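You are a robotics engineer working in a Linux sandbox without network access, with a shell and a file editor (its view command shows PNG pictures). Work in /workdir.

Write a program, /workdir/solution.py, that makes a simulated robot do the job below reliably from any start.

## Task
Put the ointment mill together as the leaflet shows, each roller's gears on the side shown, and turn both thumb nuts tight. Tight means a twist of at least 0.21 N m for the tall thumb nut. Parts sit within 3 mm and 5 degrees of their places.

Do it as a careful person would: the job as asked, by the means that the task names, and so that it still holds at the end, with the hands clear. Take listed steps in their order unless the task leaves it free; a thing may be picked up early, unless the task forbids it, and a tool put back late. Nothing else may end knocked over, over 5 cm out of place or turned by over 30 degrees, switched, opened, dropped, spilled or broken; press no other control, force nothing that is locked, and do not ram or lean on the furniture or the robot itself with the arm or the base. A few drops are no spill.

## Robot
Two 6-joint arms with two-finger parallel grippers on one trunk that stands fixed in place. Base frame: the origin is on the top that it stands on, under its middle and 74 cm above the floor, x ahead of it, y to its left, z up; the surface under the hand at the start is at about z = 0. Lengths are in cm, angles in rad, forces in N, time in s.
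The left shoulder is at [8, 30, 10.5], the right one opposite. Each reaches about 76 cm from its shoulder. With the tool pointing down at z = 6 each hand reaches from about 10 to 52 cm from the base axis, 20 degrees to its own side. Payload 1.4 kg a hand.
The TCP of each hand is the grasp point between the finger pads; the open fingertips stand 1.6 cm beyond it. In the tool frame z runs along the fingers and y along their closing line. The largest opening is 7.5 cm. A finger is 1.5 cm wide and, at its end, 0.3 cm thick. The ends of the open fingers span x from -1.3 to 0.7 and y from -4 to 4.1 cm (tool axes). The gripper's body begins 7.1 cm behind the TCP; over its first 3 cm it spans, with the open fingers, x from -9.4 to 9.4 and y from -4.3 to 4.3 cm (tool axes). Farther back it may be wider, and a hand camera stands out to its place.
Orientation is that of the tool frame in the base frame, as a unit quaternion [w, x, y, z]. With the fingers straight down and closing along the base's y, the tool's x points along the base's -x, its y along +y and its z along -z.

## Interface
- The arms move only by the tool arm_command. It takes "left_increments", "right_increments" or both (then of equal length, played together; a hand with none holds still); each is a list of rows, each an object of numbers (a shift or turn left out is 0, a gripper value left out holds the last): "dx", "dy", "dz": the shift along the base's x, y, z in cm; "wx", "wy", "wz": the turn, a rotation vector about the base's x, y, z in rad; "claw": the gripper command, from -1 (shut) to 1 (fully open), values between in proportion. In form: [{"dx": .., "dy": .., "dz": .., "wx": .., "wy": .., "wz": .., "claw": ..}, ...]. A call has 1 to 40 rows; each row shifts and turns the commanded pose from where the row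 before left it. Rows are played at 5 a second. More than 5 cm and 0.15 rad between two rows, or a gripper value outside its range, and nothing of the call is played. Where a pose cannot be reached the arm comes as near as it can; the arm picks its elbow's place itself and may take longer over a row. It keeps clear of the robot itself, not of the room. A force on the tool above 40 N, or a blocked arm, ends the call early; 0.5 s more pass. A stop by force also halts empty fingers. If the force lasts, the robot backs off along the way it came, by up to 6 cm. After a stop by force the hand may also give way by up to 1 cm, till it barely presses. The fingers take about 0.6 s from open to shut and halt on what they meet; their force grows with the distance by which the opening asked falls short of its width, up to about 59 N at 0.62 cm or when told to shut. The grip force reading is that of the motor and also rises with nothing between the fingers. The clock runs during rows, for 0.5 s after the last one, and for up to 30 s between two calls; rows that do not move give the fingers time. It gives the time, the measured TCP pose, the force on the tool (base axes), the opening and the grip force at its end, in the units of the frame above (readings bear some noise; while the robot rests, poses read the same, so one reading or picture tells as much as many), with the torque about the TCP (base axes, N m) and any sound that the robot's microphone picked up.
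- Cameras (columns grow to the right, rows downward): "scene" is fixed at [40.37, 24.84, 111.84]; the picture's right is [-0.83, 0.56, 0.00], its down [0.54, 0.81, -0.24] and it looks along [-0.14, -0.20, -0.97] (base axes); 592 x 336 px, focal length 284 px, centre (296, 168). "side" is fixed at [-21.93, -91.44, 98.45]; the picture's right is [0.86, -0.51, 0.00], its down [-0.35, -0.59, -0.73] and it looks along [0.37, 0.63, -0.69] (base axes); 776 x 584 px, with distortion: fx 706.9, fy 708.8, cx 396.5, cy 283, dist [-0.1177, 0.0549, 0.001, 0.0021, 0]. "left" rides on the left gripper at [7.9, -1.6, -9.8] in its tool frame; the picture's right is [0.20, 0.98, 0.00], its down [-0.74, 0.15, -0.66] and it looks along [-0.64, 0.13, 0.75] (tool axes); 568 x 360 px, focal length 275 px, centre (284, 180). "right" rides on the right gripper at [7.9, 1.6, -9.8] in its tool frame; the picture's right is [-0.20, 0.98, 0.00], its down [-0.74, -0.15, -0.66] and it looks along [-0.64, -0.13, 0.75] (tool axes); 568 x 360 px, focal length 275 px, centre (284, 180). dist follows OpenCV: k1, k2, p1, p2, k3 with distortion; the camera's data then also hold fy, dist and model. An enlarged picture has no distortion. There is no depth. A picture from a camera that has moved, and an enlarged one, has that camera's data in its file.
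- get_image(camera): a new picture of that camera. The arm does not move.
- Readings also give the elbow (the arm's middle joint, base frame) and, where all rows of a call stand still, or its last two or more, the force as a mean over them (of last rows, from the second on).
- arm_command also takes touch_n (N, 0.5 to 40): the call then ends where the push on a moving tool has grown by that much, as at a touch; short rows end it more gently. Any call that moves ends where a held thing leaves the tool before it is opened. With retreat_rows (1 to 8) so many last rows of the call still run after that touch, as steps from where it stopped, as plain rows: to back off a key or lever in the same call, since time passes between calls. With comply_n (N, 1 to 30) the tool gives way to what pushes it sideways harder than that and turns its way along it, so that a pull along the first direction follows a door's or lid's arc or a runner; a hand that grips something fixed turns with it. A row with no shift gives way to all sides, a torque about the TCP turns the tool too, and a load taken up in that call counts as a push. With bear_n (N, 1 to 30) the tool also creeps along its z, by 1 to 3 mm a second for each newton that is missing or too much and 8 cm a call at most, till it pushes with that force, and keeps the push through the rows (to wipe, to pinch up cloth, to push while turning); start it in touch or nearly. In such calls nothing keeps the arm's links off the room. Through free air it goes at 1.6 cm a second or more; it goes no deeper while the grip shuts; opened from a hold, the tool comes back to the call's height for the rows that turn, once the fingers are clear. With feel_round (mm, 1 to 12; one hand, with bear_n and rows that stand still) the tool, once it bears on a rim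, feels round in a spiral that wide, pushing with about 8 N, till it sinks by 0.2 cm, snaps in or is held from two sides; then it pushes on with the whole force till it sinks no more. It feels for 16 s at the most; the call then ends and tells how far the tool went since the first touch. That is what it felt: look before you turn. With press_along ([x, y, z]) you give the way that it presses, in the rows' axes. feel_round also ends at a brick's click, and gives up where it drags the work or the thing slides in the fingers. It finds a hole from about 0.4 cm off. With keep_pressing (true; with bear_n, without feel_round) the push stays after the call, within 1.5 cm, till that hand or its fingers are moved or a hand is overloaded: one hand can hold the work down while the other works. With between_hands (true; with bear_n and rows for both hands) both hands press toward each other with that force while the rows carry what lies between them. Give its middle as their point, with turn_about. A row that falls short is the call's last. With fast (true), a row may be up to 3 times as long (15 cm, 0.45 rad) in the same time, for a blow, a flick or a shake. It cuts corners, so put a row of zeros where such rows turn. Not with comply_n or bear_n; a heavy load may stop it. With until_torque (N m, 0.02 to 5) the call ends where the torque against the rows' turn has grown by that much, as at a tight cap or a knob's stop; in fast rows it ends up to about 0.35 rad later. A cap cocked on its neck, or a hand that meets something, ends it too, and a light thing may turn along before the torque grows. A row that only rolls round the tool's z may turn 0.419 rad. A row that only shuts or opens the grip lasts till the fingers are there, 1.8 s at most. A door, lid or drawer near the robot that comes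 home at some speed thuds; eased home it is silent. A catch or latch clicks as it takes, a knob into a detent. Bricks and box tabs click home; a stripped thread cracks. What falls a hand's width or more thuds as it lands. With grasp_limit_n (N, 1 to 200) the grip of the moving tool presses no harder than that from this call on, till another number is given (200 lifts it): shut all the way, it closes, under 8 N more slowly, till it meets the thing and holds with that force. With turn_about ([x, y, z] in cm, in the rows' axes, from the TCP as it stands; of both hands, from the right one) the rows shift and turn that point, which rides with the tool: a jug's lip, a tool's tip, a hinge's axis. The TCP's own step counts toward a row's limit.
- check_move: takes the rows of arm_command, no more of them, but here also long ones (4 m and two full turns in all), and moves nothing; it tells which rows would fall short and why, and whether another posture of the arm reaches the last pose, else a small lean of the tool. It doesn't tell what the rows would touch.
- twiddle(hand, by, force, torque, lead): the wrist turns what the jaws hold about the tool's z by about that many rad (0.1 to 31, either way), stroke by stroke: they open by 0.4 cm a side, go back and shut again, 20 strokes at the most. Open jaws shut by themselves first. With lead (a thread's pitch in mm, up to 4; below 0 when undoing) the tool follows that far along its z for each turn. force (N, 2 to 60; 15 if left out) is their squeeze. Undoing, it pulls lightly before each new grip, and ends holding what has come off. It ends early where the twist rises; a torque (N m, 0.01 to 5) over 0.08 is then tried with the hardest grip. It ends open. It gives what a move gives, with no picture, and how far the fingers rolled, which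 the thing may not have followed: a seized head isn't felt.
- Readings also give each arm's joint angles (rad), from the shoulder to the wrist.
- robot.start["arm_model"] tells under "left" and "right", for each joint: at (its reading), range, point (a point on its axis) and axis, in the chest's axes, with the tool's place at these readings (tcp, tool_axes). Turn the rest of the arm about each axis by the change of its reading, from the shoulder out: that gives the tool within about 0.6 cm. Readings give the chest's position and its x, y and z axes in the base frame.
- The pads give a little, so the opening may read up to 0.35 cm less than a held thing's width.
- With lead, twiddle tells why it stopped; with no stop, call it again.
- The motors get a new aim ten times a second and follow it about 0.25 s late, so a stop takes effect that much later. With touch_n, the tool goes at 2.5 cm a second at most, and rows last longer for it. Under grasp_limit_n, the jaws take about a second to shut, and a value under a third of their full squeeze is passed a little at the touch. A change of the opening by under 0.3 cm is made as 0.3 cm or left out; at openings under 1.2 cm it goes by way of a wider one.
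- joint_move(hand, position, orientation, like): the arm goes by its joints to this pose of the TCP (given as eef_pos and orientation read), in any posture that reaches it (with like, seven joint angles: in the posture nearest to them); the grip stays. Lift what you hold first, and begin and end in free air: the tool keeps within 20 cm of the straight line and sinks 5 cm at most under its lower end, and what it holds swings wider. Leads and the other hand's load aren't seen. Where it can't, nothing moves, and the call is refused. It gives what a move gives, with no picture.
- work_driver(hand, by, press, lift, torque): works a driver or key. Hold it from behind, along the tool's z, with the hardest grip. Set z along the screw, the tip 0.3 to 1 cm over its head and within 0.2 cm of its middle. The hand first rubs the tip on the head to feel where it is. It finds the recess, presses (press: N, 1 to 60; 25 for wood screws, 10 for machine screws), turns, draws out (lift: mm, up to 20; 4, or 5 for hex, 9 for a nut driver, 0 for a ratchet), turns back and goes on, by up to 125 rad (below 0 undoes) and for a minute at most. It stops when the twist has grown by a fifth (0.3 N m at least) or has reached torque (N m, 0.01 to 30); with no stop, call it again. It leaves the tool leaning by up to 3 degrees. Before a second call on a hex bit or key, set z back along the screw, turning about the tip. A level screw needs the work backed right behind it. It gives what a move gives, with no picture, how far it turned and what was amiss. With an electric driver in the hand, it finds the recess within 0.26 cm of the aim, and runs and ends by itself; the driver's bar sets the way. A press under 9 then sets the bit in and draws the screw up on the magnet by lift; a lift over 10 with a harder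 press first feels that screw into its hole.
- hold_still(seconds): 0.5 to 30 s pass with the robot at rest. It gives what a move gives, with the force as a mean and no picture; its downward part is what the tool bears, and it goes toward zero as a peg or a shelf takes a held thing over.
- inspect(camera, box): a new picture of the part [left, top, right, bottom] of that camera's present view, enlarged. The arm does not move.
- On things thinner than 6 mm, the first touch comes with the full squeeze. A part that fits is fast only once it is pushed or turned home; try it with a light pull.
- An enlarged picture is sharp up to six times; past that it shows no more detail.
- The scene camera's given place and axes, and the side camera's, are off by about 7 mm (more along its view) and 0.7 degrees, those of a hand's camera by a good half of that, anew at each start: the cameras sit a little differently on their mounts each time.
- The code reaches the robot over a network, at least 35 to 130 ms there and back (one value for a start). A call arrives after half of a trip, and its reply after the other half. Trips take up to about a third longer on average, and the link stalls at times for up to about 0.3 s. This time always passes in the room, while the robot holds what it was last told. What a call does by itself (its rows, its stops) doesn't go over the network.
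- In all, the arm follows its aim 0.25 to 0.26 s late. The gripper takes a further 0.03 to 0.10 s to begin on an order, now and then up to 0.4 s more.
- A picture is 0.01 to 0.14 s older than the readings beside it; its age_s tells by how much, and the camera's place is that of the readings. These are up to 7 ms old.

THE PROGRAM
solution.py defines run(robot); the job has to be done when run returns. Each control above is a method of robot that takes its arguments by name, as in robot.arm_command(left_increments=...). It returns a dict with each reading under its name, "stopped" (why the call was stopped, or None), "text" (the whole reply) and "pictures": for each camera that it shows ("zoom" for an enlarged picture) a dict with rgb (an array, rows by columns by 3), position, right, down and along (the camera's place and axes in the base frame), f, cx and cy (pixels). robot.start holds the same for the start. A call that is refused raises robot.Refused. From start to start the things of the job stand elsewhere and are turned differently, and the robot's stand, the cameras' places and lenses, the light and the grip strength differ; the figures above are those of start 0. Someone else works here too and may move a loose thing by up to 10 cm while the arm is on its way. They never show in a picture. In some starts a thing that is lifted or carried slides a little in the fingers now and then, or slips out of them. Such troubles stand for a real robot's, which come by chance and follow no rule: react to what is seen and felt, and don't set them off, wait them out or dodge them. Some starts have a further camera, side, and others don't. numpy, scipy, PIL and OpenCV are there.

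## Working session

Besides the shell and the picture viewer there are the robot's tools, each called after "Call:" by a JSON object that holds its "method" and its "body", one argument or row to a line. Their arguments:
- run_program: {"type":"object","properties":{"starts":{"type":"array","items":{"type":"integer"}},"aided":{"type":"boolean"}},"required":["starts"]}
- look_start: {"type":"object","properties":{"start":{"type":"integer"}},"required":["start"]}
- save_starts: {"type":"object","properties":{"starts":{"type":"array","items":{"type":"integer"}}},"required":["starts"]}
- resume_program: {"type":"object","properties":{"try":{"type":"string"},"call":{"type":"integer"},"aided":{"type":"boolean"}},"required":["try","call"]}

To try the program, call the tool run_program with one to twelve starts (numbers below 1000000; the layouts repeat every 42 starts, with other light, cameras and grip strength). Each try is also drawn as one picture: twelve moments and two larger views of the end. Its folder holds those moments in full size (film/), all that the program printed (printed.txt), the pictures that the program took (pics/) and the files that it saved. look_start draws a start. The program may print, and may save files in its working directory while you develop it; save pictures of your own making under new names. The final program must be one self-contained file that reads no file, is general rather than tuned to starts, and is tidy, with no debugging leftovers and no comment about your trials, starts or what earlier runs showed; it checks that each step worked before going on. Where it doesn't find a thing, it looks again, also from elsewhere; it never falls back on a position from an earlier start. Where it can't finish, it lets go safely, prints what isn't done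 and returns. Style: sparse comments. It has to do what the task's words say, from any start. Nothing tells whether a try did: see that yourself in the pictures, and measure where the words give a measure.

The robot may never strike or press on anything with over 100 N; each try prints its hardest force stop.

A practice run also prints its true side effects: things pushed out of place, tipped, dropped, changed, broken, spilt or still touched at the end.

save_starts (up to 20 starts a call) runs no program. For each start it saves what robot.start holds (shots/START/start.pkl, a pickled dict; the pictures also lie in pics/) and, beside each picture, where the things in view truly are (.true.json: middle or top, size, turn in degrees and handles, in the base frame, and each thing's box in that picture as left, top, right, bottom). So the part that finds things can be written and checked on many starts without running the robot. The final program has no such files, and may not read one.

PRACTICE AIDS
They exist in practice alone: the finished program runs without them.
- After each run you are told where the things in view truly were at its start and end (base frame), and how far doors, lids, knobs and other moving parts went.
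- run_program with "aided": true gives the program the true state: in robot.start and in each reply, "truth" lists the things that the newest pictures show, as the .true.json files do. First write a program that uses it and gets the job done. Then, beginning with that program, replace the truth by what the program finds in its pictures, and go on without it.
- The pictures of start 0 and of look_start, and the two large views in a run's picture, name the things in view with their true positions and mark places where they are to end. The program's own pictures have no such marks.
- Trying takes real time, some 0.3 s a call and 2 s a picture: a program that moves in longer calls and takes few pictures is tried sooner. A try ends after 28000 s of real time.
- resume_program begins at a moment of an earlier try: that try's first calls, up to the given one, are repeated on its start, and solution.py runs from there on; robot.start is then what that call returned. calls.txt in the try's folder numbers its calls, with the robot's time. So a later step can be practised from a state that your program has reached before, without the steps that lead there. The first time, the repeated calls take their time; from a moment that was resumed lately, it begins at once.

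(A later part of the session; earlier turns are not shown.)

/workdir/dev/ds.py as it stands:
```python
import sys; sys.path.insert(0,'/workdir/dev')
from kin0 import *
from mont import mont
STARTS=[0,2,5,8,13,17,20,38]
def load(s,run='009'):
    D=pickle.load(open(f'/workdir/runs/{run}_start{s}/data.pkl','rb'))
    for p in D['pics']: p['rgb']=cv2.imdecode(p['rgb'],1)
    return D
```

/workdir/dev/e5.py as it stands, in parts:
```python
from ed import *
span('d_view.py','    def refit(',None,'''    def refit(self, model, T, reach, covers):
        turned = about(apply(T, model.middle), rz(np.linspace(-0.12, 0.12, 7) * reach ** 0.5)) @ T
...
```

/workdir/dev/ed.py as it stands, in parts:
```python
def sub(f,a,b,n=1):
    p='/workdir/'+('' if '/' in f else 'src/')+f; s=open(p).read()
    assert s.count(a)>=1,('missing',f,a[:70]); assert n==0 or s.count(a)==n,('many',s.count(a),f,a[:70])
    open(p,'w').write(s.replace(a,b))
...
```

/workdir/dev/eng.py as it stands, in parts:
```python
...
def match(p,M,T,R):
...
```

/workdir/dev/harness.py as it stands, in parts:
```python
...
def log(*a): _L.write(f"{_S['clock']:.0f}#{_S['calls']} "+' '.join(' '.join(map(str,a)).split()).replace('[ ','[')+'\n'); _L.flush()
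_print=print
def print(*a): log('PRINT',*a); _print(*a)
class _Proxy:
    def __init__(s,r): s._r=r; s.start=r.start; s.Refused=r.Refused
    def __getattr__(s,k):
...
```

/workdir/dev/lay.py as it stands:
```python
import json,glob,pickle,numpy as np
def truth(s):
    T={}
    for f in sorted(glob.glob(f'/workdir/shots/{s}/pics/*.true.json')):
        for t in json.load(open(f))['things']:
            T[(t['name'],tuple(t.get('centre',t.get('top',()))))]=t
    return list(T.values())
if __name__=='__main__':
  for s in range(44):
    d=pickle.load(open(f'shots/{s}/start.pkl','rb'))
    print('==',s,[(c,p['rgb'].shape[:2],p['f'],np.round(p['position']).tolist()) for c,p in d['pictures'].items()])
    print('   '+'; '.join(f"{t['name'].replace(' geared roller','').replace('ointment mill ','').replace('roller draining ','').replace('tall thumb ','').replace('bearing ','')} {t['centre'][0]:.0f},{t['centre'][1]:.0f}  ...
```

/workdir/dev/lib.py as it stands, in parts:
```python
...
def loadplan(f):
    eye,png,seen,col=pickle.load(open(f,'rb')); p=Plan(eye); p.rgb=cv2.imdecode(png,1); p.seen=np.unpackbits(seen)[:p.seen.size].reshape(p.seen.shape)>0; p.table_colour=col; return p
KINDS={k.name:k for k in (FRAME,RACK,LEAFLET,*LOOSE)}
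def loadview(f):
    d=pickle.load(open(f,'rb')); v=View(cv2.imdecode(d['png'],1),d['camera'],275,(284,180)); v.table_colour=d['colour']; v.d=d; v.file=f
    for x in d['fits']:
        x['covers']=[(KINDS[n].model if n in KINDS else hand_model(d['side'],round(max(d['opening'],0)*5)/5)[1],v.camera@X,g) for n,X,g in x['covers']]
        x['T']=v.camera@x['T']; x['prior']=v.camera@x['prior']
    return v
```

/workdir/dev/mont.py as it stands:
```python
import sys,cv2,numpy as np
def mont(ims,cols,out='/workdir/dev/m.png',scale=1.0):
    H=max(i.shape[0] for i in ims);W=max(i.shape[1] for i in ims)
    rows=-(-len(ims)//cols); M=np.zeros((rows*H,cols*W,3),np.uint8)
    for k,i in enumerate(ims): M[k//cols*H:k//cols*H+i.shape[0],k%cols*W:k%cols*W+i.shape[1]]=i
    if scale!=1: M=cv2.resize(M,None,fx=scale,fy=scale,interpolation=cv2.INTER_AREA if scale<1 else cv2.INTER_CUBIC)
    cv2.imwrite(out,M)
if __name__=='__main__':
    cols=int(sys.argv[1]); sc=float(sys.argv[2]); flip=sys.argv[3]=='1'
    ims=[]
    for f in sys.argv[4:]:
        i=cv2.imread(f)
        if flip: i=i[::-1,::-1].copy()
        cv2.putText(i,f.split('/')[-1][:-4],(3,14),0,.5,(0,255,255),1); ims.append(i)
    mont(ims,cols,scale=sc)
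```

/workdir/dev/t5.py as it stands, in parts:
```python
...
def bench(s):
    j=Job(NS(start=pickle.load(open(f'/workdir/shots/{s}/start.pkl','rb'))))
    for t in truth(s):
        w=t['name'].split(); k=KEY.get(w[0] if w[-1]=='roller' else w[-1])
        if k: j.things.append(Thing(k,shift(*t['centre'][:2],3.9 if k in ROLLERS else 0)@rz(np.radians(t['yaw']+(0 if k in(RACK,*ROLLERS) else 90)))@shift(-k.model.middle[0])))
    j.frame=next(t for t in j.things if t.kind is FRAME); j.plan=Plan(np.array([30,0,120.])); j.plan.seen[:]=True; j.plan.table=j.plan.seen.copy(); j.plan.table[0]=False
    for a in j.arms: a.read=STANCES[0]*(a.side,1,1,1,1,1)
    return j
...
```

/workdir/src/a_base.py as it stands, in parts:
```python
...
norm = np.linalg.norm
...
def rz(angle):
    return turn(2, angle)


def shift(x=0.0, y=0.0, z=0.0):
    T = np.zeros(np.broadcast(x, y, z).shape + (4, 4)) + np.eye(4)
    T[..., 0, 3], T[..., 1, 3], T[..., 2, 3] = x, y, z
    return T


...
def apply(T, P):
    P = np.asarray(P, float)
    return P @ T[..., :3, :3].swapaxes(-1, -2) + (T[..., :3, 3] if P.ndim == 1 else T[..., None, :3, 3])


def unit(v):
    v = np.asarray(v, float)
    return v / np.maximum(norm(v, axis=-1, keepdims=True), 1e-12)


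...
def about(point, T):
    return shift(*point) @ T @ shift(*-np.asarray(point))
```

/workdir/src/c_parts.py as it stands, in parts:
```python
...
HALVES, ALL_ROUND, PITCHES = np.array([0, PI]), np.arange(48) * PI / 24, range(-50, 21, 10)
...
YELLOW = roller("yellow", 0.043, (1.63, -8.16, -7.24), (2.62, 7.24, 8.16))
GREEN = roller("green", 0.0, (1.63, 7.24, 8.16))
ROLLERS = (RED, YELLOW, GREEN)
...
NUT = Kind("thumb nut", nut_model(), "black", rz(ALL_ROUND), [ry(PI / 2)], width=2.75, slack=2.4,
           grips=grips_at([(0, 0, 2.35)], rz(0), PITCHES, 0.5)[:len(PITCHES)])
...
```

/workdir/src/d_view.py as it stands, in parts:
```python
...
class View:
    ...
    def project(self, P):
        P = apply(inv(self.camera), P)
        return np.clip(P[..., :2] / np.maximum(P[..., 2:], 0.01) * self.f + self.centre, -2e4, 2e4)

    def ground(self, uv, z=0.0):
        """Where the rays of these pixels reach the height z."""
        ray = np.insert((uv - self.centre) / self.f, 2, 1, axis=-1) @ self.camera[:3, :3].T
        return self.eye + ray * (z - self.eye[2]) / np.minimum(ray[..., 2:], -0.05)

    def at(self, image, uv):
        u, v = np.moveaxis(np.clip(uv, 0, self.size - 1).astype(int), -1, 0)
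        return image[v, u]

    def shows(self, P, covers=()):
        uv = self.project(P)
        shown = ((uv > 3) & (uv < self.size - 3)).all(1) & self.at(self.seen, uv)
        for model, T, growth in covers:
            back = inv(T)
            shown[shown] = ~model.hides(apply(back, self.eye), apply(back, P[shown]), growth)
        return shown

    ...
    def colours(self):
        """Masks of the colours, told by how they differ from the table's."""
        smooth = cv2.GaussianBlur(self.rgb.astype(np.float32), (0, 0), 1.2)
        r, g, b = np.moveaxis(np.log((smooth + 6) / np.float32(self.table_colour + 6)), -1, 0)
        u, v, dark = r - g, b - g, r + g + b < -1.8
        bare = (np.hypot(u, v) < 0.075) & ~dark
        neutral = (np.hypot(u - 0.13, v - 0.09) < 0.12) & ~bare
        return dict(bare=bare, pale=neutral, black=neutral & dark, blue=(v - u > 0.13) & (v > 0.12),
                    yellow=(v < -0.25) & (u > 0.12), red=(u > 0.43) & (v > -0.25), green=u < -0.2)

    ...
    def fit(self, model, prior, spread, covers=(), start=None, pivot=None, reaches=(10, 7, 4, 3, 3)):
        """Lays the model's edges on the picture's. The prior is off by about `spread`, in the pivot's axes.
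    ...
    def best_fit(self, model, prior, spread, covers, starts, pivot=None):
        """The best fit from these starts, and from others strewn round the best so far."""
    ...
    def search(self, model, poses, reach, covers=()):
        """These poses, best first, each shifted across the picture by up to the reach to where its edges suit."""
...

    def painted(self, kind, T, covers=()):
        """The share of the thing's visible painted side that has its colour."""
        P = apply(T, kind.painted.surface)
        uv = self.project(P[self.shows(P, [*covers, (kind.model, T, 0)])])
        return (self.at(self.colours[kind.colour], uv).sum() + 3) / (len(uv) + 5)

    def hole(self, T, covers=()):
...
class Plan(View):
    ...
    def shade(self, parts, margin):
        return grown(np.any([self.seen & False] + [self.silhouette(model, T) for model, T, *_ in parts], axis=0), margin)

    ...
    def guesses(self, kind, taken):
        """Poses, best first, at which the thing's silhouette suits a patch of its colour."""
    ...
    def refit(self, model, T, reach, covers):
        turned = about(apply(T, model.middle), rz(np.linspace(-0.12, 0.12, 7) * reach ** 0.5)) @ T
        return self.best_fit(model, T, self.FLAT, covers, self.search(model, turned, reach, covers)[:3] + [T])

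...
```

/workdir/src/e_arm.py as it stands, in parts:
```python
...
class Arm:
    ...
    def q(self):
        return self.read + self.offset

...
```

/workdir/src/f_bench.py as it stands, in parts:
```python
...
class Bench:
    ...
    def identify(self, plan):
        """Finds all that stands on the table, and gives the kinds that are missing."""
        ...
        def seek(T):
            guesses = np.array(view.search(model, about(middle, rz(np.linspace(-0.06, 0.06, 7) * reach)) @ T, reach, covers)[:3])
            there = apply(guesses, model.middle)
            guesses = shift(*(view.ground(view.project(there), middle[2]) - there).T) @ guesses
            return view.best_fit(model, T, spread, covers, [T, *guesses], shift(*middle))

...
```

```bash
cd /workdir && cat dev/lib.py dev/ed.py dev/t9.py | head -90; python3 -c "
import cv2
im=cv2.imread('runs/024_start95/v003.jpg'); print(im.shape)
c=im[60:220,460:660]; c=cv2.resize(c,None,fx=3.75,fy=3.75,interpolation=cv2.INTER_CUBIC)
import numpy as np
cv2.imwrite('dev/m.png',cv2.resize(np.hstack([im,c]),None,fx=.6,fy=.6,interpolation=cv2.INTER_AREA))"
```

```text
import sys,time,glob,pickle; sys.path.insert(0,'/workdir/dev')
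from ds import load,STARTS,mont
from lay import truth
for f in sorted(glob.glob('/workdir/src/*.py')): exec(compile(open(f).read(),f,'exec'))
np.set_printoptions(precision=2,suppress=True,linewidth=180)
def dots(view,model,T,covers=(),k=1,im=None,good=(0,255,0)):
    if im is None: im=((cv2.resize(view.rgb[...,::-1],None,fx=k,fy=k,interpolation=cv2.INTER_CUBIC)/255)**.6*255).astype(np.uint8)
    P,uv,n=view.edges(model,T,covers)
    o,w=view.steps(uv,n,3); ok=((abs(o)<1.2)&(w>.3)).any(1)
    for q,g in zip(uv,ok): cv2.circle(im,tuple(int(v) for v in (q*k-.5)*16),14,good if g else (0,0,255),-1,cv2.LINE_AA,4)
    return im
def toolpose(r,h):
    w,x,y,z=r[h+'_orientation']; return pose(Rotation.from_quat([x,y,z,w]).as_matrix(),r[h+'_eef_pos'])
def loadplan(f):
    eye,png,seen,col=pickle.load(open(f,'rb')); p=Plan(eye); p.rgb=cv2.imdecode(png,1); p.seen=np.unpackbits(seen)[:p.seen.size].reshape(p.seen.shape)>0; p.table_colour=col; return p
KINDS={k.name:k for k in (FRAME,RACK,LEAFLET,*LOOSE)}
def loadview(f):
    d=pickle.load(open(f,'rb')); v=View(cv2.imdecode(d['png'],1),d['camera'],275,(284,180)); v.table_colour=d['colour']; v.d=d; v.file=f
    for x in d['fits']:
        x['covers']=[(KINDS[n].model if n in KINDS else hand_model(d['side'],round(max(d['opening'],0)*5)/5)[1],v.camera@X,g) for n,X,g in x['covers']]
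        x['T']=v.camera@x['T']; x['prior']=v.camera@x['prior']
    return v
def sub(f,a,b,n=1):
    p='/workdir/'+('' if '/' in f else 'src/')+f; s=open(p).read()
    assert s.count(a)>=1,('missing',f,a[:70]); assert n==0 or s.count(a)==n,('many',s.count(a),f,a[:70])
    open(p,'w').write(s.replace(a,b))
def span(f,a,z,b):
    p='/workdir/'+('' if '/' in f else 'src/')+f; s=open(p).read(); assert s.count(a)==1,(s.count(a),f,a); i=s.index(a); j=s.index(z,i+1) if z else len(s)
    open(p,'w').write(s[:i]+b+s[j:])
exec(open('/workdir/dev/t5.py').read().split("if __name__")[0])
import os,re
last={}
for pat in sys.argv[1:]:
  for d in sorted(glob.glob('/workdir/runs/'+pat)):
    P=sorted(glob.glob(d+'/plan00[123].pkl'))
    if P: last[int(d.split('start')[1].split('_')[0])]=P[-1]
for s,f in last.items():
    j=bench(s%42); true=j.things; j.things=[]; plan=loadplan(f); t0=time.time(); miss=j.identify(plan); out=[]
    d0=j.frame.T[:3,3]-next(t for t in true if t.kind is FRAME).T[:3,3]
    for t in j.things:
        c=[u for u in true if u.kind is t.kind]
        if not c: continue
        u=min(c,key=lambda u:norm(u.T[:2,3]-t.T[:2,3])); e=norm(apply(t.T,t.model.middle)-d0-apply(u.T,u.model.middle)); a=np.degrees(norm(gap(u.T@t.kind.turns,t.T)[:,3:],axis=1).min())
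        if e>(1 if t.kind is not LEAFLET else 2.5) or a>4: out.append(f'{t.kind.name} {e:.1f} {a:.0f}')
    print(s,f[-22:-19],f[-5],[k.name for k in miss],out,sum(t.kind.colour is None for t in j.things),f'{time.time()-t0:.0f}s',flush=True)
(600, 1200, 3)
```

View /workdir/dev/m.png

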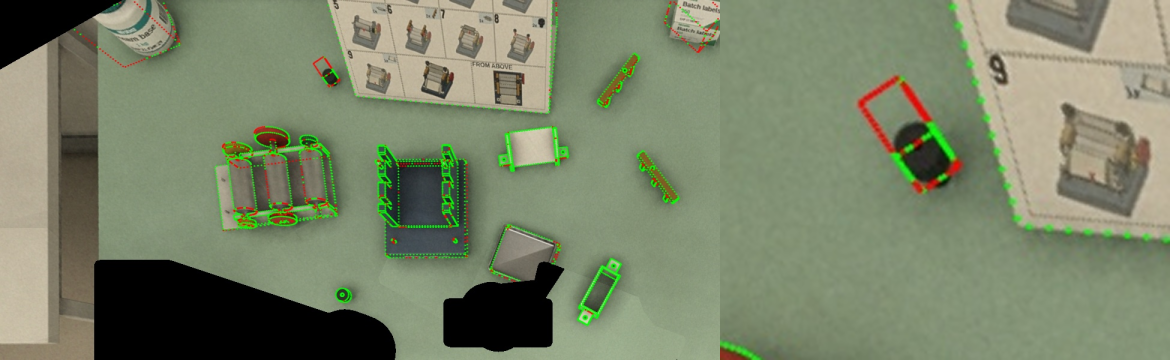

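```bash
cd /workdir && cat > dev/a2.py <<'E'
exec(open('/workdir/dev/t5.py').read().split("if __name__")[0])
j=bench(95%42); j.things=[]; plan=loadplan('/workdir/runs/024_start95/plan003.pkl'); print(j.identify(plan), plan.eye)
th=[t for t in j.things if t.kind.colour]
taken=plan.shade([(t.model,t.T) for t in th],3); covers=[(t.model,t.T,0) for t in th]
for s,T in plan.guesses(NUT,taken)[:8]:
    f=plan.fit(NUT.model,T,plan.FLAT,covers); r=plan.refit(NUT.model,f.T,1,covers); print(round(s,2),T[:3,3],T[2,2],f.share,f.count,r.share)
u,v=plan.project(np.array([58.6,5.3,1.5])).astype(int); S=np.s_[v-30:v+30,u-30:u+30]
ims=[plan.rgb[S][...,::-1]]+[np.uint8(m[S])[...,None].repeat(3,2)*255 for m in (plan.colours['black'],plan.colours['bare'],plan.colours['pale'],plan.table)]
print(plan.table_colour,plan.rgb[v-2:v+3,u-2:u+3].mean((0,1)))
cv2.imwrite('/workdir/dev/m.png',cv2.resize(np.hstack(ims),None,fx=3,fy=3,interpolation=cv2.INTER_NEAREST))
E
python3 dev/a2.py
```

```text
[<__main__.Kind object at 0x7ff16ff7f020>] [ -9.55 -42.66 112.38]
0.29 [57.5   7.34  1.38] 6.123233995736766e-17 0.4856713080906086 73 0.5624646269884668
0.27 [59.77  4.53  1.38] 6.123233995736766e-17 0.4841994071520424 80 0.4826954728447282
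0.15 [58.6   5.91 -0.  ] 1.0 0.3904750861926932 70 0.7630828647780086
0.15 [58.6   5.91 -0.  ] 1.0 0.3978351014088385 70 0.7605774475262932
0.15 [58.6   5.91 -0.  ] 1.0 0.39047508619267224 70 0.762175187737424
0.15 [58.6   5.91 -0.  ] 1.0 0.39783510140883993 70 0.7607274012754699
[128. 143. 114.] [41.16 41.56 35.4 ]
```

View /workdir/dev/m.png

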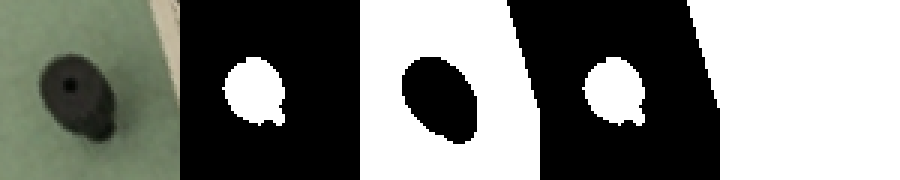

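```bash
cd /workdir && W=150 ./lg 24 89 "CHECKPOINT 0" "KEY|grips|fit v.* frame" | sed '/CHECKPOINT 1/q' | grep -E "MOVE|load|TROUBLE|claw \(0|dip|jiggle|CHECK" | head -44
```

```text
229#77 CHECKPOINT 0 cpu 58
229#77 MOVE drip pan right grip [-6. 0.8 2.1] [0. 0.5 -0.87] from [22.7 -14.2 -0. ] to [33.9 5.7 3. ] True
256#95 claw (0,) 0.27 [0.15 0.03 0.09]
260#98 load [-5.1 -26.01 5.36] TRUE [-2.9 -26.1 5.2] yaw 177 tilt 0 mine-true [-1.2 -0. 1. ] y-92 F [1. 2. -2.]
266#101 load [1.49 0.5 15. ] TRUE [1.6 1.7 15.8] yaw -90 tilt 22 mine-true [-0.1 -1.2 0.1] y1 F [2. 0. 0.]
266#101 TROUBLE the drip pan has slid too far in the fingers
278#105 load [-11.18 -21.59 4.32] TRUE [-10. -21.8 5.1] yaw 169 tilt 20 mine-true [-0.7 -0.1 0.1] y-100 F [0. -1. -2.]
278#105 TROUBLE the drip pan has slid too far in the fingers
285#109 load [-10.68 -21.92 4.64] TRUE [-9.7 -22.1 5.3] yaw 166 tilt 21 mine-true [-0.5 -0.1 0.3] y-106 F [-0. 2. -1.]
285#109 TROUBLE the drip pan has slid too far in the fingers
291#113 load [-7.58 -20.08 4.35] TRUE [-6.7 -20.3 5. ] yaw 153 tilt 19 mine-true [-0.4 0. 0.3] y-119 F [-0. 0. -2.]
291#113 TROUBLE the drip pan has slid too far in the fingers
298#117 load [-8.67 -19.62 4.52] TRUE [-7.7 -19.6 5.2] yaw 174 tilt 19 mine-true [-0.5 -0.2 0.2] y-98 F [-1. 1. -3.]
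380#149 MOVE drip pan right grip [-6. -1.6 2.1] [0. 0.34 -0.94] from [24.9 -13.8 -0. ] to [33.9 5.7 3. ] True
421#164 claw (0,) 0.23 [0.01 -0.05 0.01]
424#167 load [-6.86 -19.83 4.2 ] TRUE [-7.1 -19.8 5.3] yaw 174 tilt 0 mine-true [0.7 -0.2 -0.2] y-95 F [1. -0. -2.]
432#170 load [1.55 -0.14 15.14] TRUE [1.4 -0.5 16.3] yaw -90 tilt 2 mine-true [0.2 0.4 -0.2] y1 F [-1. -0. -2.]
436#173 load [1.45 -0.22 12.69] TRUE [1.3 -0.6 13.8] yaw -89 tilt 1 mine-true [0.1 0.4 -0.2] y2 F [-1. -2. -1.]
441#178 load [1.77 -0.07 11.93] TRUE [1.6 -0.5 13.1] yaw -89 tilt 0 mine-true [0.2 0.5 -0.2] y1 F [1. 1. -1.]
444#181 load [1.51 0.1 12.27] TRUE [1.4 -0.3 13.5] yaw -89 tilt 1 mine-true [0.1 0.4 -0.3] y2 F [-3. -3. -5.]
447#182 dip 1.51 [0.02 0.09 -1.06]
448#184 load [1.53 0.13 11.14] TRUE [1.4 -0.3 12.3] yaw -89 tilt 1 mine-true [0.1 0.5 -0.2] y2 F [-1. -2. -1.]
451#185 dip 1.16 [0.01 0.05 -0.13]
452#187 load [1.53 0.14 11.08] TRUE [1.5 -0.3 12.3] yaw -89 tilt 1 mine-true [0. 0.5 -0.3] y2 F [-2. -1. 1.]
461#188 jiggle [0.02 0.7 ] [0.38 0.01 0.01] [-5 0 0 -2 2 -10]
462#190 load [1.99 0.05 11.05] TRUE [1.9 -0.3 12.3] yaw -90 tilt 2 mine-true [0.1 0.4 -0.3] y1 F [-2. -0. 1.]
471#191 jiggle [0.02 1.1 ] [-0.13 0.02 -0.08] [7 0 0 13 5 -6]
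472#193 load [1.98 0.01 10.97] TRUE [1.9 -0.4 12.2] yaw -90 tilt 3 mine-true [0.1 0.5 -0.3] y2 F [-1. 1. 0.]
475#194 dip -1.21 [-0.02 -0.11 1.12]
476#196 load [1.94 -0.05 12.13] TRUE [1.9 -0.4 13.3] yaw -90 tilt 1 mine-true [0. 0.4 -0.2] y1 F [1. 2. -1.]
480#200 load [1.31 0.22 12.12] TRUE [1.2 -0.1 13.3] yaw -90 tilt 2 mine-true [0.1 0.4 -0.3] y1 F [-0. -0. -1.]
484#204 load [1.61 0.02 12.03] TRUE [1.6 -0.4 13.2] yaw -90 tilt 1 mine-true [0. 0.5 -0.2] y1 F [-3. -4. -4.]
492#211 load [1.49 0.29 12.19] TRUE [1.4 -0.1 13.4] yaw -90 tilt 2 mine-true [0.1 0.4 -0.3] y1 F [0. 1. -1.]
496#215 load [1.38 0.02 12.11] TRUE [1.3 -0.3 13.3] yaw -90 tilt 2 mine-true [0.1 0.4 -0.3] y1 F [0. 1. -1.]
499#216 dip 1.31 [0.06 0.07 -1.12]
500#218 load [1.45 0.05 10.93] TRUE [1.4 -0.3 12.1] yaw -90 tilt 3 mine-true [0. 0.4 -0.2] y1 F [0. 0. 1.]
502#219 dip 0.94 [-0. 0.01 -0.03]
504#221 load [1.45 0.04 10.93] TRUE [1.4 -0.3 12.1] yaw -90 tilt 3 mine-true [0. 0.4 -0.2] y1 F [-2. -2. 1.]
513#222 jiggle [0.02 0.7 ] [0.22 0.07 -0.63] [-5 0 0 -2 11 7]
514#224 load [1.6 0.12 10.17] TRUE [1.6 -0.2 11.3] yaw -90 tilt 4 mine-true [0. 0.4 -0.2] y1 F [2. 3. 0.]
520#227 load [1.73 0.59 3.22] TRUE [1.7 0.2 4.3] yaw -89 tilt 1 mine-true [0. 0.4 -0.2] y2 F [2. 4. 2.]
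524#230 load [2.5 0.21 3.03] TRUE [2.5 -0.2 4.2] yaw -90 tilt 1 mine-true [0. 0.5 -0.2] y2 F [-2. -0. -1.]
539#237 CHECK drip pan True looks 2 TRUE [2.4 -0.2 3.9] yaw -90 tilt 0 mine-true [0. 0.3 0. ] y1
540#238 CHECKPOINT 1 cpu 120
```

```bash
cd /workdir && grep -n "does not go in" runs/024_start88/log.txt; W=130 ./lg 24 88 "CHECKPOINT 8" "KEY|grips|fit v.* frame" | sed '/does not go in/q' | grep -E "MOVE|load|TROUBLE|claw \(0|dip|jiggle|CHECK|fit v" | head -40
```

```text
1856:1752#1247 TROUBLE the thumb nut does not go in
1431#1071 CHECKPOINT 8 cpu 113
1431#1071 MOVE thumb nut left grip [-0.3 -0. 3.3] [0.34 0. -0.94] from [46. 16.9 -0. ] to [35. -2.3 13.7] True
1438#1075 fit v142 thumb nut q87 n70 p70 [0.04 -0.33 -0.15] [0 1 0]
1441#1078 fit v143 thumb nut q84 n70 p70 [-0.04 -0.12 0.03] [0 0 -1]
1445#1081 fit v144 thumb nut q86 n72 p69 [-0.03 -0.01 0.03] [-1 0 -14]
1446#1082 claw (0,) 2.66 [0.01 0.01 0.01]
1450#1085 fit v145 thumb nut q80 n50 p77 [0.01 -0.02 -0. ] [-2 -5 0]
1450#1085 fit v145 thumb nut q85 n51 p78 [0.01 -0.03 -0.01] [4 14 0]
1450#1085 load [15.04 12.9 4.46] TRUE [15.3 12.9 6. ] yaw 108 tilt 0 mine-true [0.1 -0.5 -0.1] y-15 F [0. 0. -0.]
1457#1088 fit v146 thumb nut q83 n50 p80 [-0. -0.01 -0. ] [0 -1 0]
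1457#1088 fit v146 thumb nut q86 n51 p80 [-0. -0.01 -0. ] [15 20 0]
1457#1088 load [4.6 -6.19 16.76] TRUE [4.4 -6.1 17.9] yaw 76 tilt 1 mine-true [-0. -0.2 0.3] y-47 F [-3. 4. -5.]
1461#1091 fit v147 thumb nut q81 n50 p84 [0.01 -0. -0. ] [-1 -3 0]
1461#1091 fit v147 thumb nut q84 n51 p86 [0.01 -0. -0.01] [18 19 -1]
1461#1091 load [4.5 -6.21 14.89] TRUE [4.3 -6.1 16.1] yaw 76 tilt 0 mine-true [-0. -0.2 0.2] y-47 F [1. 0. -2.]
1463#1092 dip 1.29 [0.02 -0.09 -0.3 ]
1464#1094 fit v148 thumb nut q81 n50 p84 [-0.01 -0.01 -0. ] [0 1 0]
1464#1094 fit v148 thumb nut q85 n51 p84 [-0.03 0.01 0.02] [12 26 0]
1464#1094 load [4.5 -6.29 14.59] TRUE [4.4 -6.1 15.8] yaw 76 tilt 0 mine-true [-0.1 -0.3 0.2] y-47 F [0. 1. 2.]
1473#1095 jiggle [0.02 0.7 ] [0.29 -0.11 -0.51] [4 0 0 -2 -4 0]
1474#1097 fit v149 thumb nut q81 n50 p85 [-0. 0. 0.] [-2 0 0]
1474#1097 fit v149 thumb nut q83 n50 p84 [-0.02 0.02 0.02] [1 17 0]
1474#1097 load [4.76 -6.36 14.08] TRUE [4.6 -6.3 15.2] yaw 76 tilt 0 mine-true [-0. -0.2 0.3] y-47 F [-2. 3. -4.]
1484#1098 jiggle [0.02 1.1 ] [-0.03 -0.02 -0.03] [1 0 0 12 -6 -4]
1485#1100 fit v150 thumb nut q82 n50 p84 [-0. 0.01 0.01] [3 6 0]
1485#1100 fit v150 thumb nut q84 n50 p84 [-0.02 0.02 0.02] [0 14 0]
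1485#1100 load [4.7 -6.35 14.05] TRUE [4.6 -6.3 15.2] yaw 76 tilt 0 mine-true [-0.1 -0.2 0.3] y-47 F [-1. 2. 1.]
1487#1101 dip -0.95 [-0.03 0.02 0.09]
1488#1103 fit v151 thumb nut q82 n50 p84 [-0. 0. 0.] [-1 2 0]
1488#1103 fit v151 thumb nut q83 n50 p84 [-0.02 0.01 0.01] [-4 8 0]
1488#1103 load [4.67 -6.35 14.14] TRUE [4.6 -6.3 15.2] yaw 76 tilt 0 mine-true [-0.1 -0.2 0.4] y-47 F [4. -2. -1.]
1494#1108 fit v152 thumb nut q85 n50 p84 [0. -0. -0.] [-2 0 0]
1494#1108 fit v152 thumb nut q86 n50 p84 [-0. -0.01 0. ] [-7 5 0]
1494#1108 load [4.5 -6.17 14.72] TRUE [4.4 -6.1 15.9] yaw 76 tilt 1 mine-true [-0.1 -0.2 0.3] y-47 F [-4. 6. -5.]
1497#1109 dip 1.12 [0.04 -0.02 -0.09]
1498#1111 fit v153 thumb nut q85 n50 p83 [-0. -0. -0.] [-3 1 0]
1498#1111 fit v153 thumb nut q86 n50 p84 [-0.01 -0.01 0. ] [-8 6 1]
1498#1111 load [4.52 -6.17 14.62] TRUE [4.4 -6.1 15.8] yaw 76 tilt 0 mine-true [-0.1 -0.2 0.3] y-47 F [-2. 2. 2.]
1507#1112 jiggle [0.02 0.7 ] [0.18 -0.21 -0.55] [-4 0 0 -1 8 -3]
1508#1114 fit v154 thumb nut q82 n50 p86 [0. -0. -0.] [-5 -2 0]
```

```bash
cd /workdir && cat > dev/a3.py <<'E'
import re,glob,sys,numpy as np
for d in sorted(glob.glob('runs/%03d_start*'%int(sys.argv[1]))):
    out=[];cur=None
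    for l in open(d+'/log.txt'):
        if ' MOVE ' in l: cur=[]; w=l.split(); name=w[2][:3]+('L' if ' left ' in l else 'R')
        if ' load [' in l and 'mine-true' in l:
            b=[np.array(x.split(),float) for x in re.findall(r'\[([^\]]*)\]',l)]
            if abs(b[0][:2]).max()<9: cur.append(b[2])
        if ' CHECK ' in l and cur: out.append(name+'%d:'%len(cur)+','.join('%d'%round(10*x) for x in np.mean(cur,0)))
    print(d.split('start')[1],' '.join(out))
E
python3 dev/a3.py 24; python3 dev/a3.py 23
```

```text
Traceback (most recent call last):
  File "/workdir/dev/a3.py", line 7, in <module>
    b=[np.array(x.split(),float) for x in re.findall(r'\[([^\]]*)\]',l)]
       ~~~~~~~~^^^^^^^^^^^^^^^^^
ValueError: could not convert string to float: '30.4,'
Traceback (most recent call last):
  File "/workdir/dev/a3.py", line 7, in <module>
    b=[np.array(x.split(),float) for x in re.findall(r'\[([^\]]*)\]',l)]
       ~~~~~~~~^^^^^^^^^^^^^^^^^
ValueError: could not convert string to float: '30.4,'
```

```bash
cd /workdir && sed -i "s/np.array(x.split(),float)/np.array(x.replace(',','').split(),float)/" dev/a3.py; python3 dev/a3.py 24; python3 dev/a3.py 23; for d in runs/024_start*; do grep -h "calib" $d/log.txt | cut -d' ' -f3- | tr '\n' ' '; echo; done
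```

```text
101 driR9:1,2,-1 redL6:1,-2,0 yelL10:0,-2,0 greL6:0,0,0 beaR5:0,0,0 beaR5:1,0,-1 hopR5:0,0,0 thuR4:1,0,1 thuR5:1,1,0 chuR6:0,0,1
80 driL11:0,-4,-4 redL5:0,-1,0 yelL6:0,0,0 greL6:0,-1,0 beaL15:0,0,0 beaR6:1,0,-1 hopR9:1,1,1 thuL12:4,-3,-2 thuL5:2,-2,1 chuR6:0,1,0
86 driR12:2,6,-7 redL5:-1,-2,0 yelL6:0,-1,0 greL7:-2,2,2 beaL6:2,-1,0 beaL5:-2,-1,1 hopR5:-1,-2,0 thuL11:0,-2,0 thuL5:-1,-3,0 chuL6:0,2,1
88 driR8:0,3,-2 redL6:0,-3,-1 yelL6:1,-2,0 greL7:0,0,0 beaR8:2,-1,-1 beaR5:-1,-1,0 hopR5:0,-1,0 thuL5:3,-1,1 thuR7:0,0,0 chuR5:0,2,1
89 driR18:1,4,-2 redL5:1,0,0 yelL6:0,0,0 greL6:0,-1,0 beaL5:-1,0,0 beaR4:2,0,0 hopR8:0,4,-2 thuL4:-1,0,1 thuL5:4,0,2 chuR7:0,-2,1
94 driR8:1,4,-3 redL5:1,0,-1 yelL6:1,0,0 greL7:0,-1,0 beaL5:-1,1,0 beaR7:3,0,-1 hopL8:0,1,2 thuL4:-1,1,0 thuL6:2,1,1 chuL5:0,-1,1
95 driR10:0,3,-2 redL7:-1,0,0 yelL10:0,-2,0 greL6:0,0,0 beaR6:2,0,0 beaR4:0,0,-1 hopR20:-2,-2,4 thuR6:1,1,2
97 driR9:1,6,-4 redL6:0,0,0 yelL9:-1,2,1 greL5:-1,0,0 beaL5:0,0,0 beaL6:1,0,0 hopL4:0,0,0 thuL5:0,0,1 thuL42:0,0,3 chuL6:0,0,1
44 driL13:-52,21,-12
46 driR11:1,3,-2 redL6:0,-2,0 yelL7:-1,0,1 greL6:-2,2,2 beaR5:2,-1,1 beaR5:-1,-1,0 hopR5:0,-2,0 thuL6:2,-2,0
47 driR10:1,3,-2 redL6:1,1,0 yelL9:-1,2,1 greL7:0,-2,0 beaL4:-2,0,0 beaR6:1,0,0 hopR13:1,0,0 thuL7:-1,1,0
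52 driR8:1,3,-2 redL6:0,2,1 yelL7:-1,2,1 greL7:0,-1,0 beaL5:0,1,-1 beaR9:1,1,0 hopL10:-2,0,3 hopL8:-2,0,3 thuL5:-2,0,0
53 driR9:1,4,-2 redL6:0,-1,0 yelL10:0,-2,0 greL8:-2,2,1 beaR4:1,0,0 beaR7:0,0,0 hopR8:0,-1,2 thuL5:2,-2,0
55 driR9:0,2,-1 redL6:0,0,0 yelL6:0,-1,0 greL6:0,0,0 beaL5:1,0,0 beaR6:0,1,1 hopL5:0,0,0 thuL4:0,0,1
56 driR9:1,3,-3
59 driR9:0,3,-2 redL6:-1,0,0 yelL9:1,-2,0
[3. -2. -2. -47. 23. -29.] [-0.23 -0.16 -0.18 3.28 -7.69 0.03] [3. -0. -7. -57. 12. -22.] [0.2 0.22 0.11 3.88 5.94 3.49] 
[7. 1. -1. 18. -18. -13.] [0.01 0.64 0.95 2.06 -2.39 -0.65] [-21. 20. 8. 49. 4. -2.] [-0.26 0.16 -0.45 0.7 2.64 0.05] 
[-18. 1. 1. 6. -12. -91.] [0.33 -0.07 0.47 -5.69 -1.34 -3.84] [17. 15. -10. 40. -80. 45.] [-0.04 -0.03 -0.03 -2.17 5.03 0.68] 
[8. -3. 8. -21. -86. -41.] [-0.22 0.04 1. 1.56 -8.36 3.63] [-30. 6. 11. 48. -41. -74.] [0.08 0.23 -0.51 -4.48 0.49 -3.99] 
[36. 10. -0. 0. 6. 33.] [-0.02 0.53 0.19 0.49 2.45 3.9 ] [24. 12. -11. -60. -7. 26.] [-0.13 0.19 0.43 -2.38 2.61 0.67] 
[25. 7. -5. 11. -7. 11.] [-0.03 -0.08 0.06 -1. -7.61 -6.54] [8. 11. -3. -27. 18. 27.] [-0.38 -0.01 -0.14 3.6 0.39 -0.47] 
[-9. 17. -8. 15. 2. -14.] [-0.19 0.33 -0.49 -1.97 -0.02 -0.58] [-10. 1. 6. 32. -24. 11.] [-0.35 -0.16 -0.96 -4.14 1.39 -0.34] 
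[-5. -7. 12. 11. 16. 27.] [0.11 0.08 0.32 -7. 6.75 3.99] [-6. 6. 10. 16. 18. 34.] [-0.41 0.26 -0.4 1.35 -3.71 -5.71] 
```

```bash
cd /workdir && W=150 ./lg 24 89 "CHECKPOINT 0" "KEY|grips" | head -22; grep -E "identify|frame\[" runs/024_start89/log.txt | head -5 | grep -o "drip pan[^ ]* [^ ]*"; python3 dev/mont.py 2 0.6 0 $(W=150 ./lg 24 89 "CHECKPOINT 0" "KEY|grips" | grep -o "fit v[0-9]*" | uniq | head -4 | awk '{printf "runs/024_start89/v%03d.jpg ", substr($2,2)}')
```

```text
229#77 CHECKPOINT 0 cpu 58
229#77 MOVE drip pan right grip [-6. 0.8 2.1] [0. 0.5 -0.87] from [22.7 -14.2 -0. ] to [33.9 5.7 3. ] True
236#78 follow r 16 [22.8 -8.1 7. ] err [0.07 0.11 0.13] [1 0 -5 0 -2 -1] w 7.49
237#79 claw (np.float64(3.93),) 3.91 [0.02 -0.01 -0.01]
238#81 fit v19 drip pan q54 n144 p66 [4.13 -6.05 0.18] [4 0 52]
242#82 follow r 10 [27.1 -14.3 5.2] err [0.1 -0.02 0.03] [-1 -5 6 -9 -4 -1] w 3.91
243#84 fit v20 drip pan q61 n139 p69 [0.26 -0.2 -0.1 ] [-3 2 8]
245#85 follow r 4 [27.9 -14.5 2.3] err [-0.12 -0.03 0.01] [4 -2 1 4 -4 -2] w 3.91
246#87 fit v21 drip pan q49 n149 p65 [-0. 0.01 -0.38] [3 0 17]
255#94 trim {} [-0.05 -0.07 0.51] -> [0.24 -0.01 0.2 ] 7
256#95 claw (0,) 0.27 [0.15 0.03 0.09]
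258#96 follow r 6 [28.4 -14.5 6.4] err [0.09 -0.1 -0.17] [-5 9 -2 0 0 2] w 0.27
260#98 fit v22 drip pan q35 n108 p71 [-0.01 -0.01 0.04] [-2 3 -3]
260#98 fit v22 drip pan q51 n68 p86 [0.23 0.12 1.12] [-1 410 -26]
260#98 load [-5.1 -26.01 5.36] TRUE [-2.9 -26.1 5.2] yaw 177 tilt 0 mine-true [-1.2 -0. 1. ] y-92 F [1. 2. -2.]
265#99 follow r 18 [27.1 6.1 16.9] err [-0.07 -0.15 -0.16] [0 3 -5 16 -4 -1] w 0.27
266#101 fit v23 frame q56 n302 [-0.03 0.36 0.08] [0 4 -1]
266#101 fit v23 drip pan q40 n68 p97 [0.02 0. -0.03] [2 6 3]
266#101 fit v23 drip pan q51 n103 p98 [-0.08 0.99 -0.13] [32 9 0]
266#101 load [1.49 0.5 15. ] TRUE [1.6 1.7 15.8] yaw -90 tilt 22 mine-true [-0.1 -1.2 0.1] y1 F [2. 0. 0.]
266#101 TROUBLE the drip pan has slid too far in the fingers
270#102 follow r 6 [27. 5.5 21.1] err [-0.14 -0.29 -0.22] [-1 -9 15 0 -1 2] w 0.27
drip pan[0.9 0.4]0
drip pan[0.9 0.4]-0
drip pan[0.9 0.4]0
drip pan[0.9 0.4]0
drip pan[1.6 0.9]0
```

View /workdir/dev/m.png

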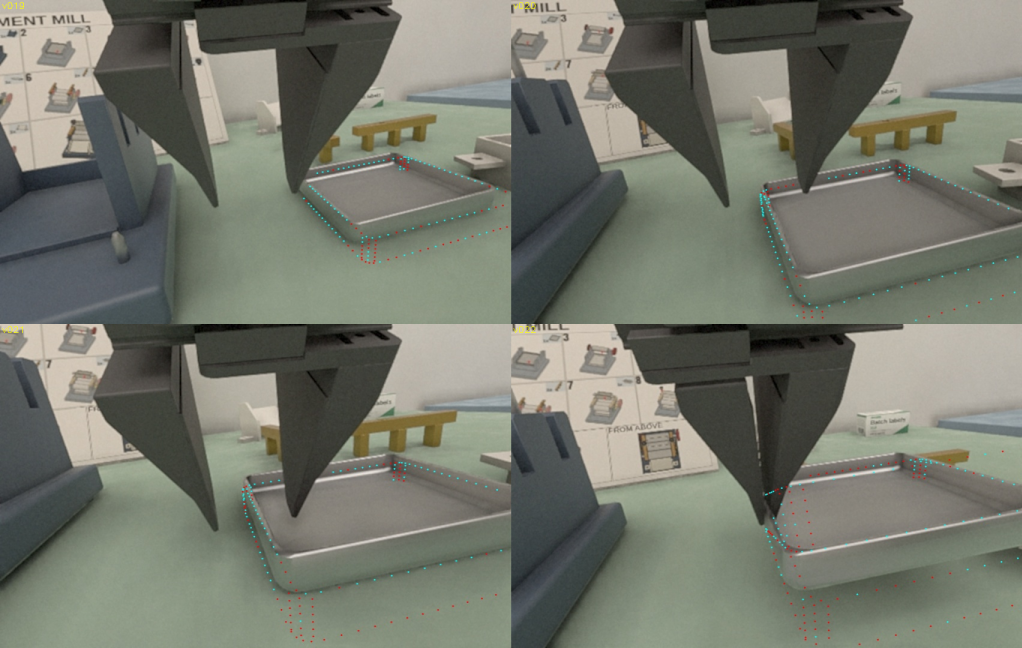

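```bash
cd /workdir && cat > dev/a4.py <<'E'
import re,glob,sys,numpy as np
for d in sorted(sum((glob.glob('runs/%03d_start*'%int(a)) for a in sys.argv[1:]),[])):
    out=[];cur=None
    for l in open(d+'/log.txt'):
        if ' MOVE ' in l: cur=[]; w=l.split(); name=w[2][:2]; out.append((name,cur))
        m=re.search(r'fit v(\d+) (.*) q(\d+) n(\d+) p(\d+) \[([^\]]*)',l)
        if m and cur is not None:
            d0=np.linalg.norm(np.array(m.group(6).split(),float)); cur.append(m.group(3)+('(%.0f)'%d0 if d0>1.2 else ''))
        if 'claw (0,' in l: cur=None
    print(d.split('start')[1],' '.join(n+':'+','.join(c) for n,c in out))
E
python3 dev/a4.py 23 24
```

```text
44 dr:47(3),48(1),40
46 dr:68,67,67 re:73,42,74,70 ye:66,57,68,61 gr:71,60,73,65 be:80(2),79,83 be:84(2),69,76 ho:87(2),91,87 ho:89(2),90,87 ho:79(2),85,81 th:83,87,85
47 dr:80,76,69 re:80(1),51,74,72 ye:51,73(2) ye:71,71 ye:71,73,67,65 gr:84,81,81,79 be:69,72,76 be:80,82,83 be:74,75,78 ho:85,83,79 th:86,85,87
52 dr:76,74,72 re:83,59(3),79,73 ye:73,70,70,70 gr:72,69,78,77 be:77,75,83 be:82,82,81 be:84,85,82 ho:89,93,88 ho:86,85,81 th:86,85 th:85,87,89
53 dr:60,69,67 dr:72,72,75 re:71,49,70,69 ye:65,50,65,66 gr:69,64,69,63 be:76(1),79,84 be:82,80,80 ho:93(1),92,90 th:80,82,83
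55 dr:74,75,68 re:77,53,76,72 ye:68,66,68,70 gr:68,64,70,68 be:75,80,81 be:80,80,81 be:73,90,84 ho:90,90,84 th:81,82,84
56 dr:72,72,70
59 dr:74,71,65 re:69,55,66,70 ye:64,61,64,66 gr:64,64,61,62
101 dr:72,69,66 re:79,51(2),73,72 ye:75,57,67,68 gr:78,66,76,70 be:76,78,83 be:75,79,83 ho:91,88,87 th:89,88,87 th:87,87,86 ch:85,42,84,77
80 dr:73,78,66 re:77,50,73,73 ye:68,67,67,73 gr:71,61,67,67 be:88,89,82 be:88,77,81 ho:81(1),87,78 th:84,84,84 th:85,85,88 ch:83,54,83,86 ch:86,41,86,90
86 dr:74,67,67 re:76,44,69,70 ye:63,63,62,67 gr:66,60,69,68 be:75,72,77 be:85,87,76 be:82,80,80 ho:81,86,76 th:84,85,84 th:82,83,84 ch:86,46,83,85 ch:83,47,84,81
88 dr:60(2),62,67 re:78,55,77,70 ye:70,71,67,68 gr:64,68,63,66 be:72(2),79,64 be:68(2),70,73 ho:88(2),89,85 th:82,85,86 th:87,84,86 th:81,81,83 ch:86,42,84,81
89 dr:54(7),61,49 dr:71,70,72 re:81,42,76,77 ye:73(1),55,69,75 gr:78,75,78,79 be:68,71,70 be:79,76,79 be:76,73,76 ho:87,86,82 th:88,88,88 th:86(2),84,85 ch:87,40,87,83
94 dr:69,71,73 re:82,49(3),78,74 ye:71,60(1),65,68 gr:77,72,75,74 be:91,82,77 be:73,79,82 be:90,80,81 ho:91,92,87 th:85(1),84,85 th:84,82,88 ch:85,48,87,87 ch:82,47,83,79
95 dr:48(2),65(1),66 re:78,44,74,70 ye:65,63,63,67 gr:74,63,72,66 be:88,75,78 be:75,79,78 ho:91(1),86,88 th:79,75,77
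97 dr:77,75,70 re:77,50,77,71 ye:72,68,66,68 gr:77,73,77,68 be:75(1),90,79 be:78,78,81 be:77(1),91,82 be:74,73,79 ho:92,90,85 th:84,83,86 th:84,83,86 ch:87,51,87,85
```

```bash
cd /workdir/dev && cat > e1.py <<'E'
from ed import *
sub('d_view.py','black=neutral & dark,','black=dark & (np.hypot(u - 0.1, v - 0.06) < 0.17),')
sub('d_view.py','''        neutral = (np.hypot(u - 0.13, v - 0.09) < 0.12) & ~bare
        return dict(bare=bare, pale=neutral, black=dark & (np.hypot(u - 0.1, v - 0.06) < 0.17), blue=(v - u > 0.13) & (v > 0.12),
''','''        return dict(bare=bare, pale=(np.hypot(u - 0.13, v - 0.09) < 0.12) & ~bare,
                    black=(np.hypot(u - 0.1, v - 0.06) < 0.17) & dark, blue=(v - u > 0.13) & (v > 0.12),
''')
sub('d_view.py','''    def painted(self, kind, T, covers=()):
        """The share of the thing's visible painted side that has its colour."""
        P = apply(T, kind.painted.surface)
        uv = self.project(P[self.shows(P, [*covers, (kind.model, T, 0)])])
        return (self.at(self.colours[kind.colour], uv).sum() + 3) / (len(uv) + 5)
''','''    def seek(self, model, T, reach, covers):
        """The best fit of a thing that stands as at T, or about the reach aside."""
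        middle, spread = apply(T, model.middle), (reach, reach, 0.4, 0.012, 0.012, 0.2)
        guesses = np.array(self.search(model, about(middle, rz(np.linspace(-0.06, 0.06, 7) * reach)) @ T, reach, covers)[:3])
        there = apply(guesses, model.middle)
        guesses = shift(*(self.ground(self.project(there), middle[2]) - there).T) @ guesses
        found = max((self.fit(model, T, spread, covers, start) for start in (T, *guesses)), key=lambda match: match.share)
        onward = np.outer(unit((middle - self.eye) * (1, 1, 0)), (0, -0.9, 0.9, -1.8, 1.8))
        return self.best_fit(model, T, spread, covers, [T, *shift(*onward) @ found.T])

    def paint(self, kind, T, covers=()):
        """For points strewn over the thing's visible painted side: whether they have its colour."""
        P = apply(T, kind.painted.surface)
        return self.at(self.colours[kind.colour], self.project(P[self.shows(P, [*covers, (kind.model, T, 0)])]))

    def painted(self, kind, T, covers=()):
        return np.r_[self.paint(kind, T, covers), [0.6] * 5].mean()
''')
E
python3 e1.py; cd ..; cat > dev/a5.py <<'E'
exec(open('/workdir/dev/lib.py').read())
import re
def firsts(runs):
    for d in sorted(sum((glob.glob('/workdir/runs/%03d_start*'%a) for a in runs),[])):
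        on=False
        for l in open(d+'/log.txt'):
            if ' MOVE ' in l: on=True
            m=re.search(r'fit v(\d+)',l)
            if m and on: on=False; yield loadview(d+'/v%03d.pkl'%int(m.group(1)))
if __name__=='__main__':
  for v in firsts((23,24)):
    x=v.d['fits'][0]; k=KINDS[x['name']]
    if k in ROLLERS:
        o=[]
        for T in x['prior']@rz(HALVES):
            f=v.seek(k.model,T,3,x['covers']); p=v.paint(k,f.T,x['covers']); o.append('q%2.0f n%3d e%3.0f  c%3d/%3d'%(f.share*100,f.count,(f.share-.4)*(f.count+4),p.sum(),len(p)))
        if k is YELLOW or k is GREEN: print(v.file[23:-4],k.name[:3],' | '.join(o))
E
python3 dev/a5.py
```

```text
46/v043 yel q61 n163 e 36  c122/148 | q56 n136 e 22  c 73/ 73
46/v055 gre q71 n151 e 47  c186/275 | q68 n125 e 37  c  0/  0
47/v045 yel q68 n131 e 38  c122/153 | q73 n 92 e 32  c 65/ 66
47/v046 yel q71 n145 e 46  c 75/ 76 | q71 n180 e 56  c147/177
47/v047 yel q72 n169 e 55  c122/155 | q72 n133 e 44  c 68/ 69
47/v061 gre q84 n103 e 47  c139/188 | q81 n 90 e 38  c  0/  0
52/v042 yel q73 n143 e 48  c118/130 | q70 n120 e 37  c 63/ 67
52/v054 gre q72 n134 e 44  c174/236 | q69 n113 e 34  c  0/  0
53/v058 yel q64 n168 e 41  c106/146 | q57 n109 e 19  c 22/ 60
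53/v073 gre q69 n152 e 46  c128/246 | q61 n124 e 27  c  0/ 17
55/v044 yel q67 n153 e 42  c122/140 | q66 n125 e 34  c 68/ 68
55/v055 gre q68 n152 e 44  c199/278 | q64 n127 e 32  c  0/  0
59/v044 yel q64 n158 e 38  c113/134 | q61 n130 e 28  c 63/ 63
59/v058 gre q64 n139 e 34  c125/229 | q64 n115 e 28  c  0/  0
101/v041 yel q75 n154 e 55  c124/136 | q61 n119 e 25  c 67/ 67
101/v056 gre q78 n142 e 56  c151/227 | q64 n103 e 26  c  0/  0
80/v046 yel q68 n137 e 40  c118/137 | q68 n111 e 32  c 66/ 66
80/v057 gre q71 n124 e 40  c195/264 | q69 n100 e 30  c  0/  0
86/v044 yel q64 n179 e 43  c112/144 | q63 n150 e 36  c 60/ 90
86/v055 gre q67 n153 e 43  c179/282 | q64 n125 e 31  c  0/  0
88/v040 yel q70 n148 e 45  c112/127 | q70 n123 e 39  c 68/ 68
88/v051 gre q73 n136 e 46  c180/249 | q69 n113 e 34  c  0/  0
89/v067 yel q70 n111 e 35  c108/126 | q55 n119 e 18  c 64/ 66
89/v078 gre q78 n113 e 45  c154/216 | q72 n 93 e 31  c  0/  0
94/v039 yel q70 n145 e 45  c119/135 | q72 n117 e 38  c 65/ 65
94/v050 gre q76 n140 e 52  c176/252 | q71 n118 e 38  c  0/  0
95/v046 yel q68 n168 e 48  c123/145 | q63 n150 e 36  c 68/ 93
95/v061 gre q59 n144 e 29  c155/253 | q63 n108 e 26  c  0/  0
97/v041 yel q72 n164 e 53  c133/152 | q58 n126 e 24  c 73/ 73
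97/v055 gre q77 n129 e 49  c171/250 | q72 n103 e 34  c  0/  0
```

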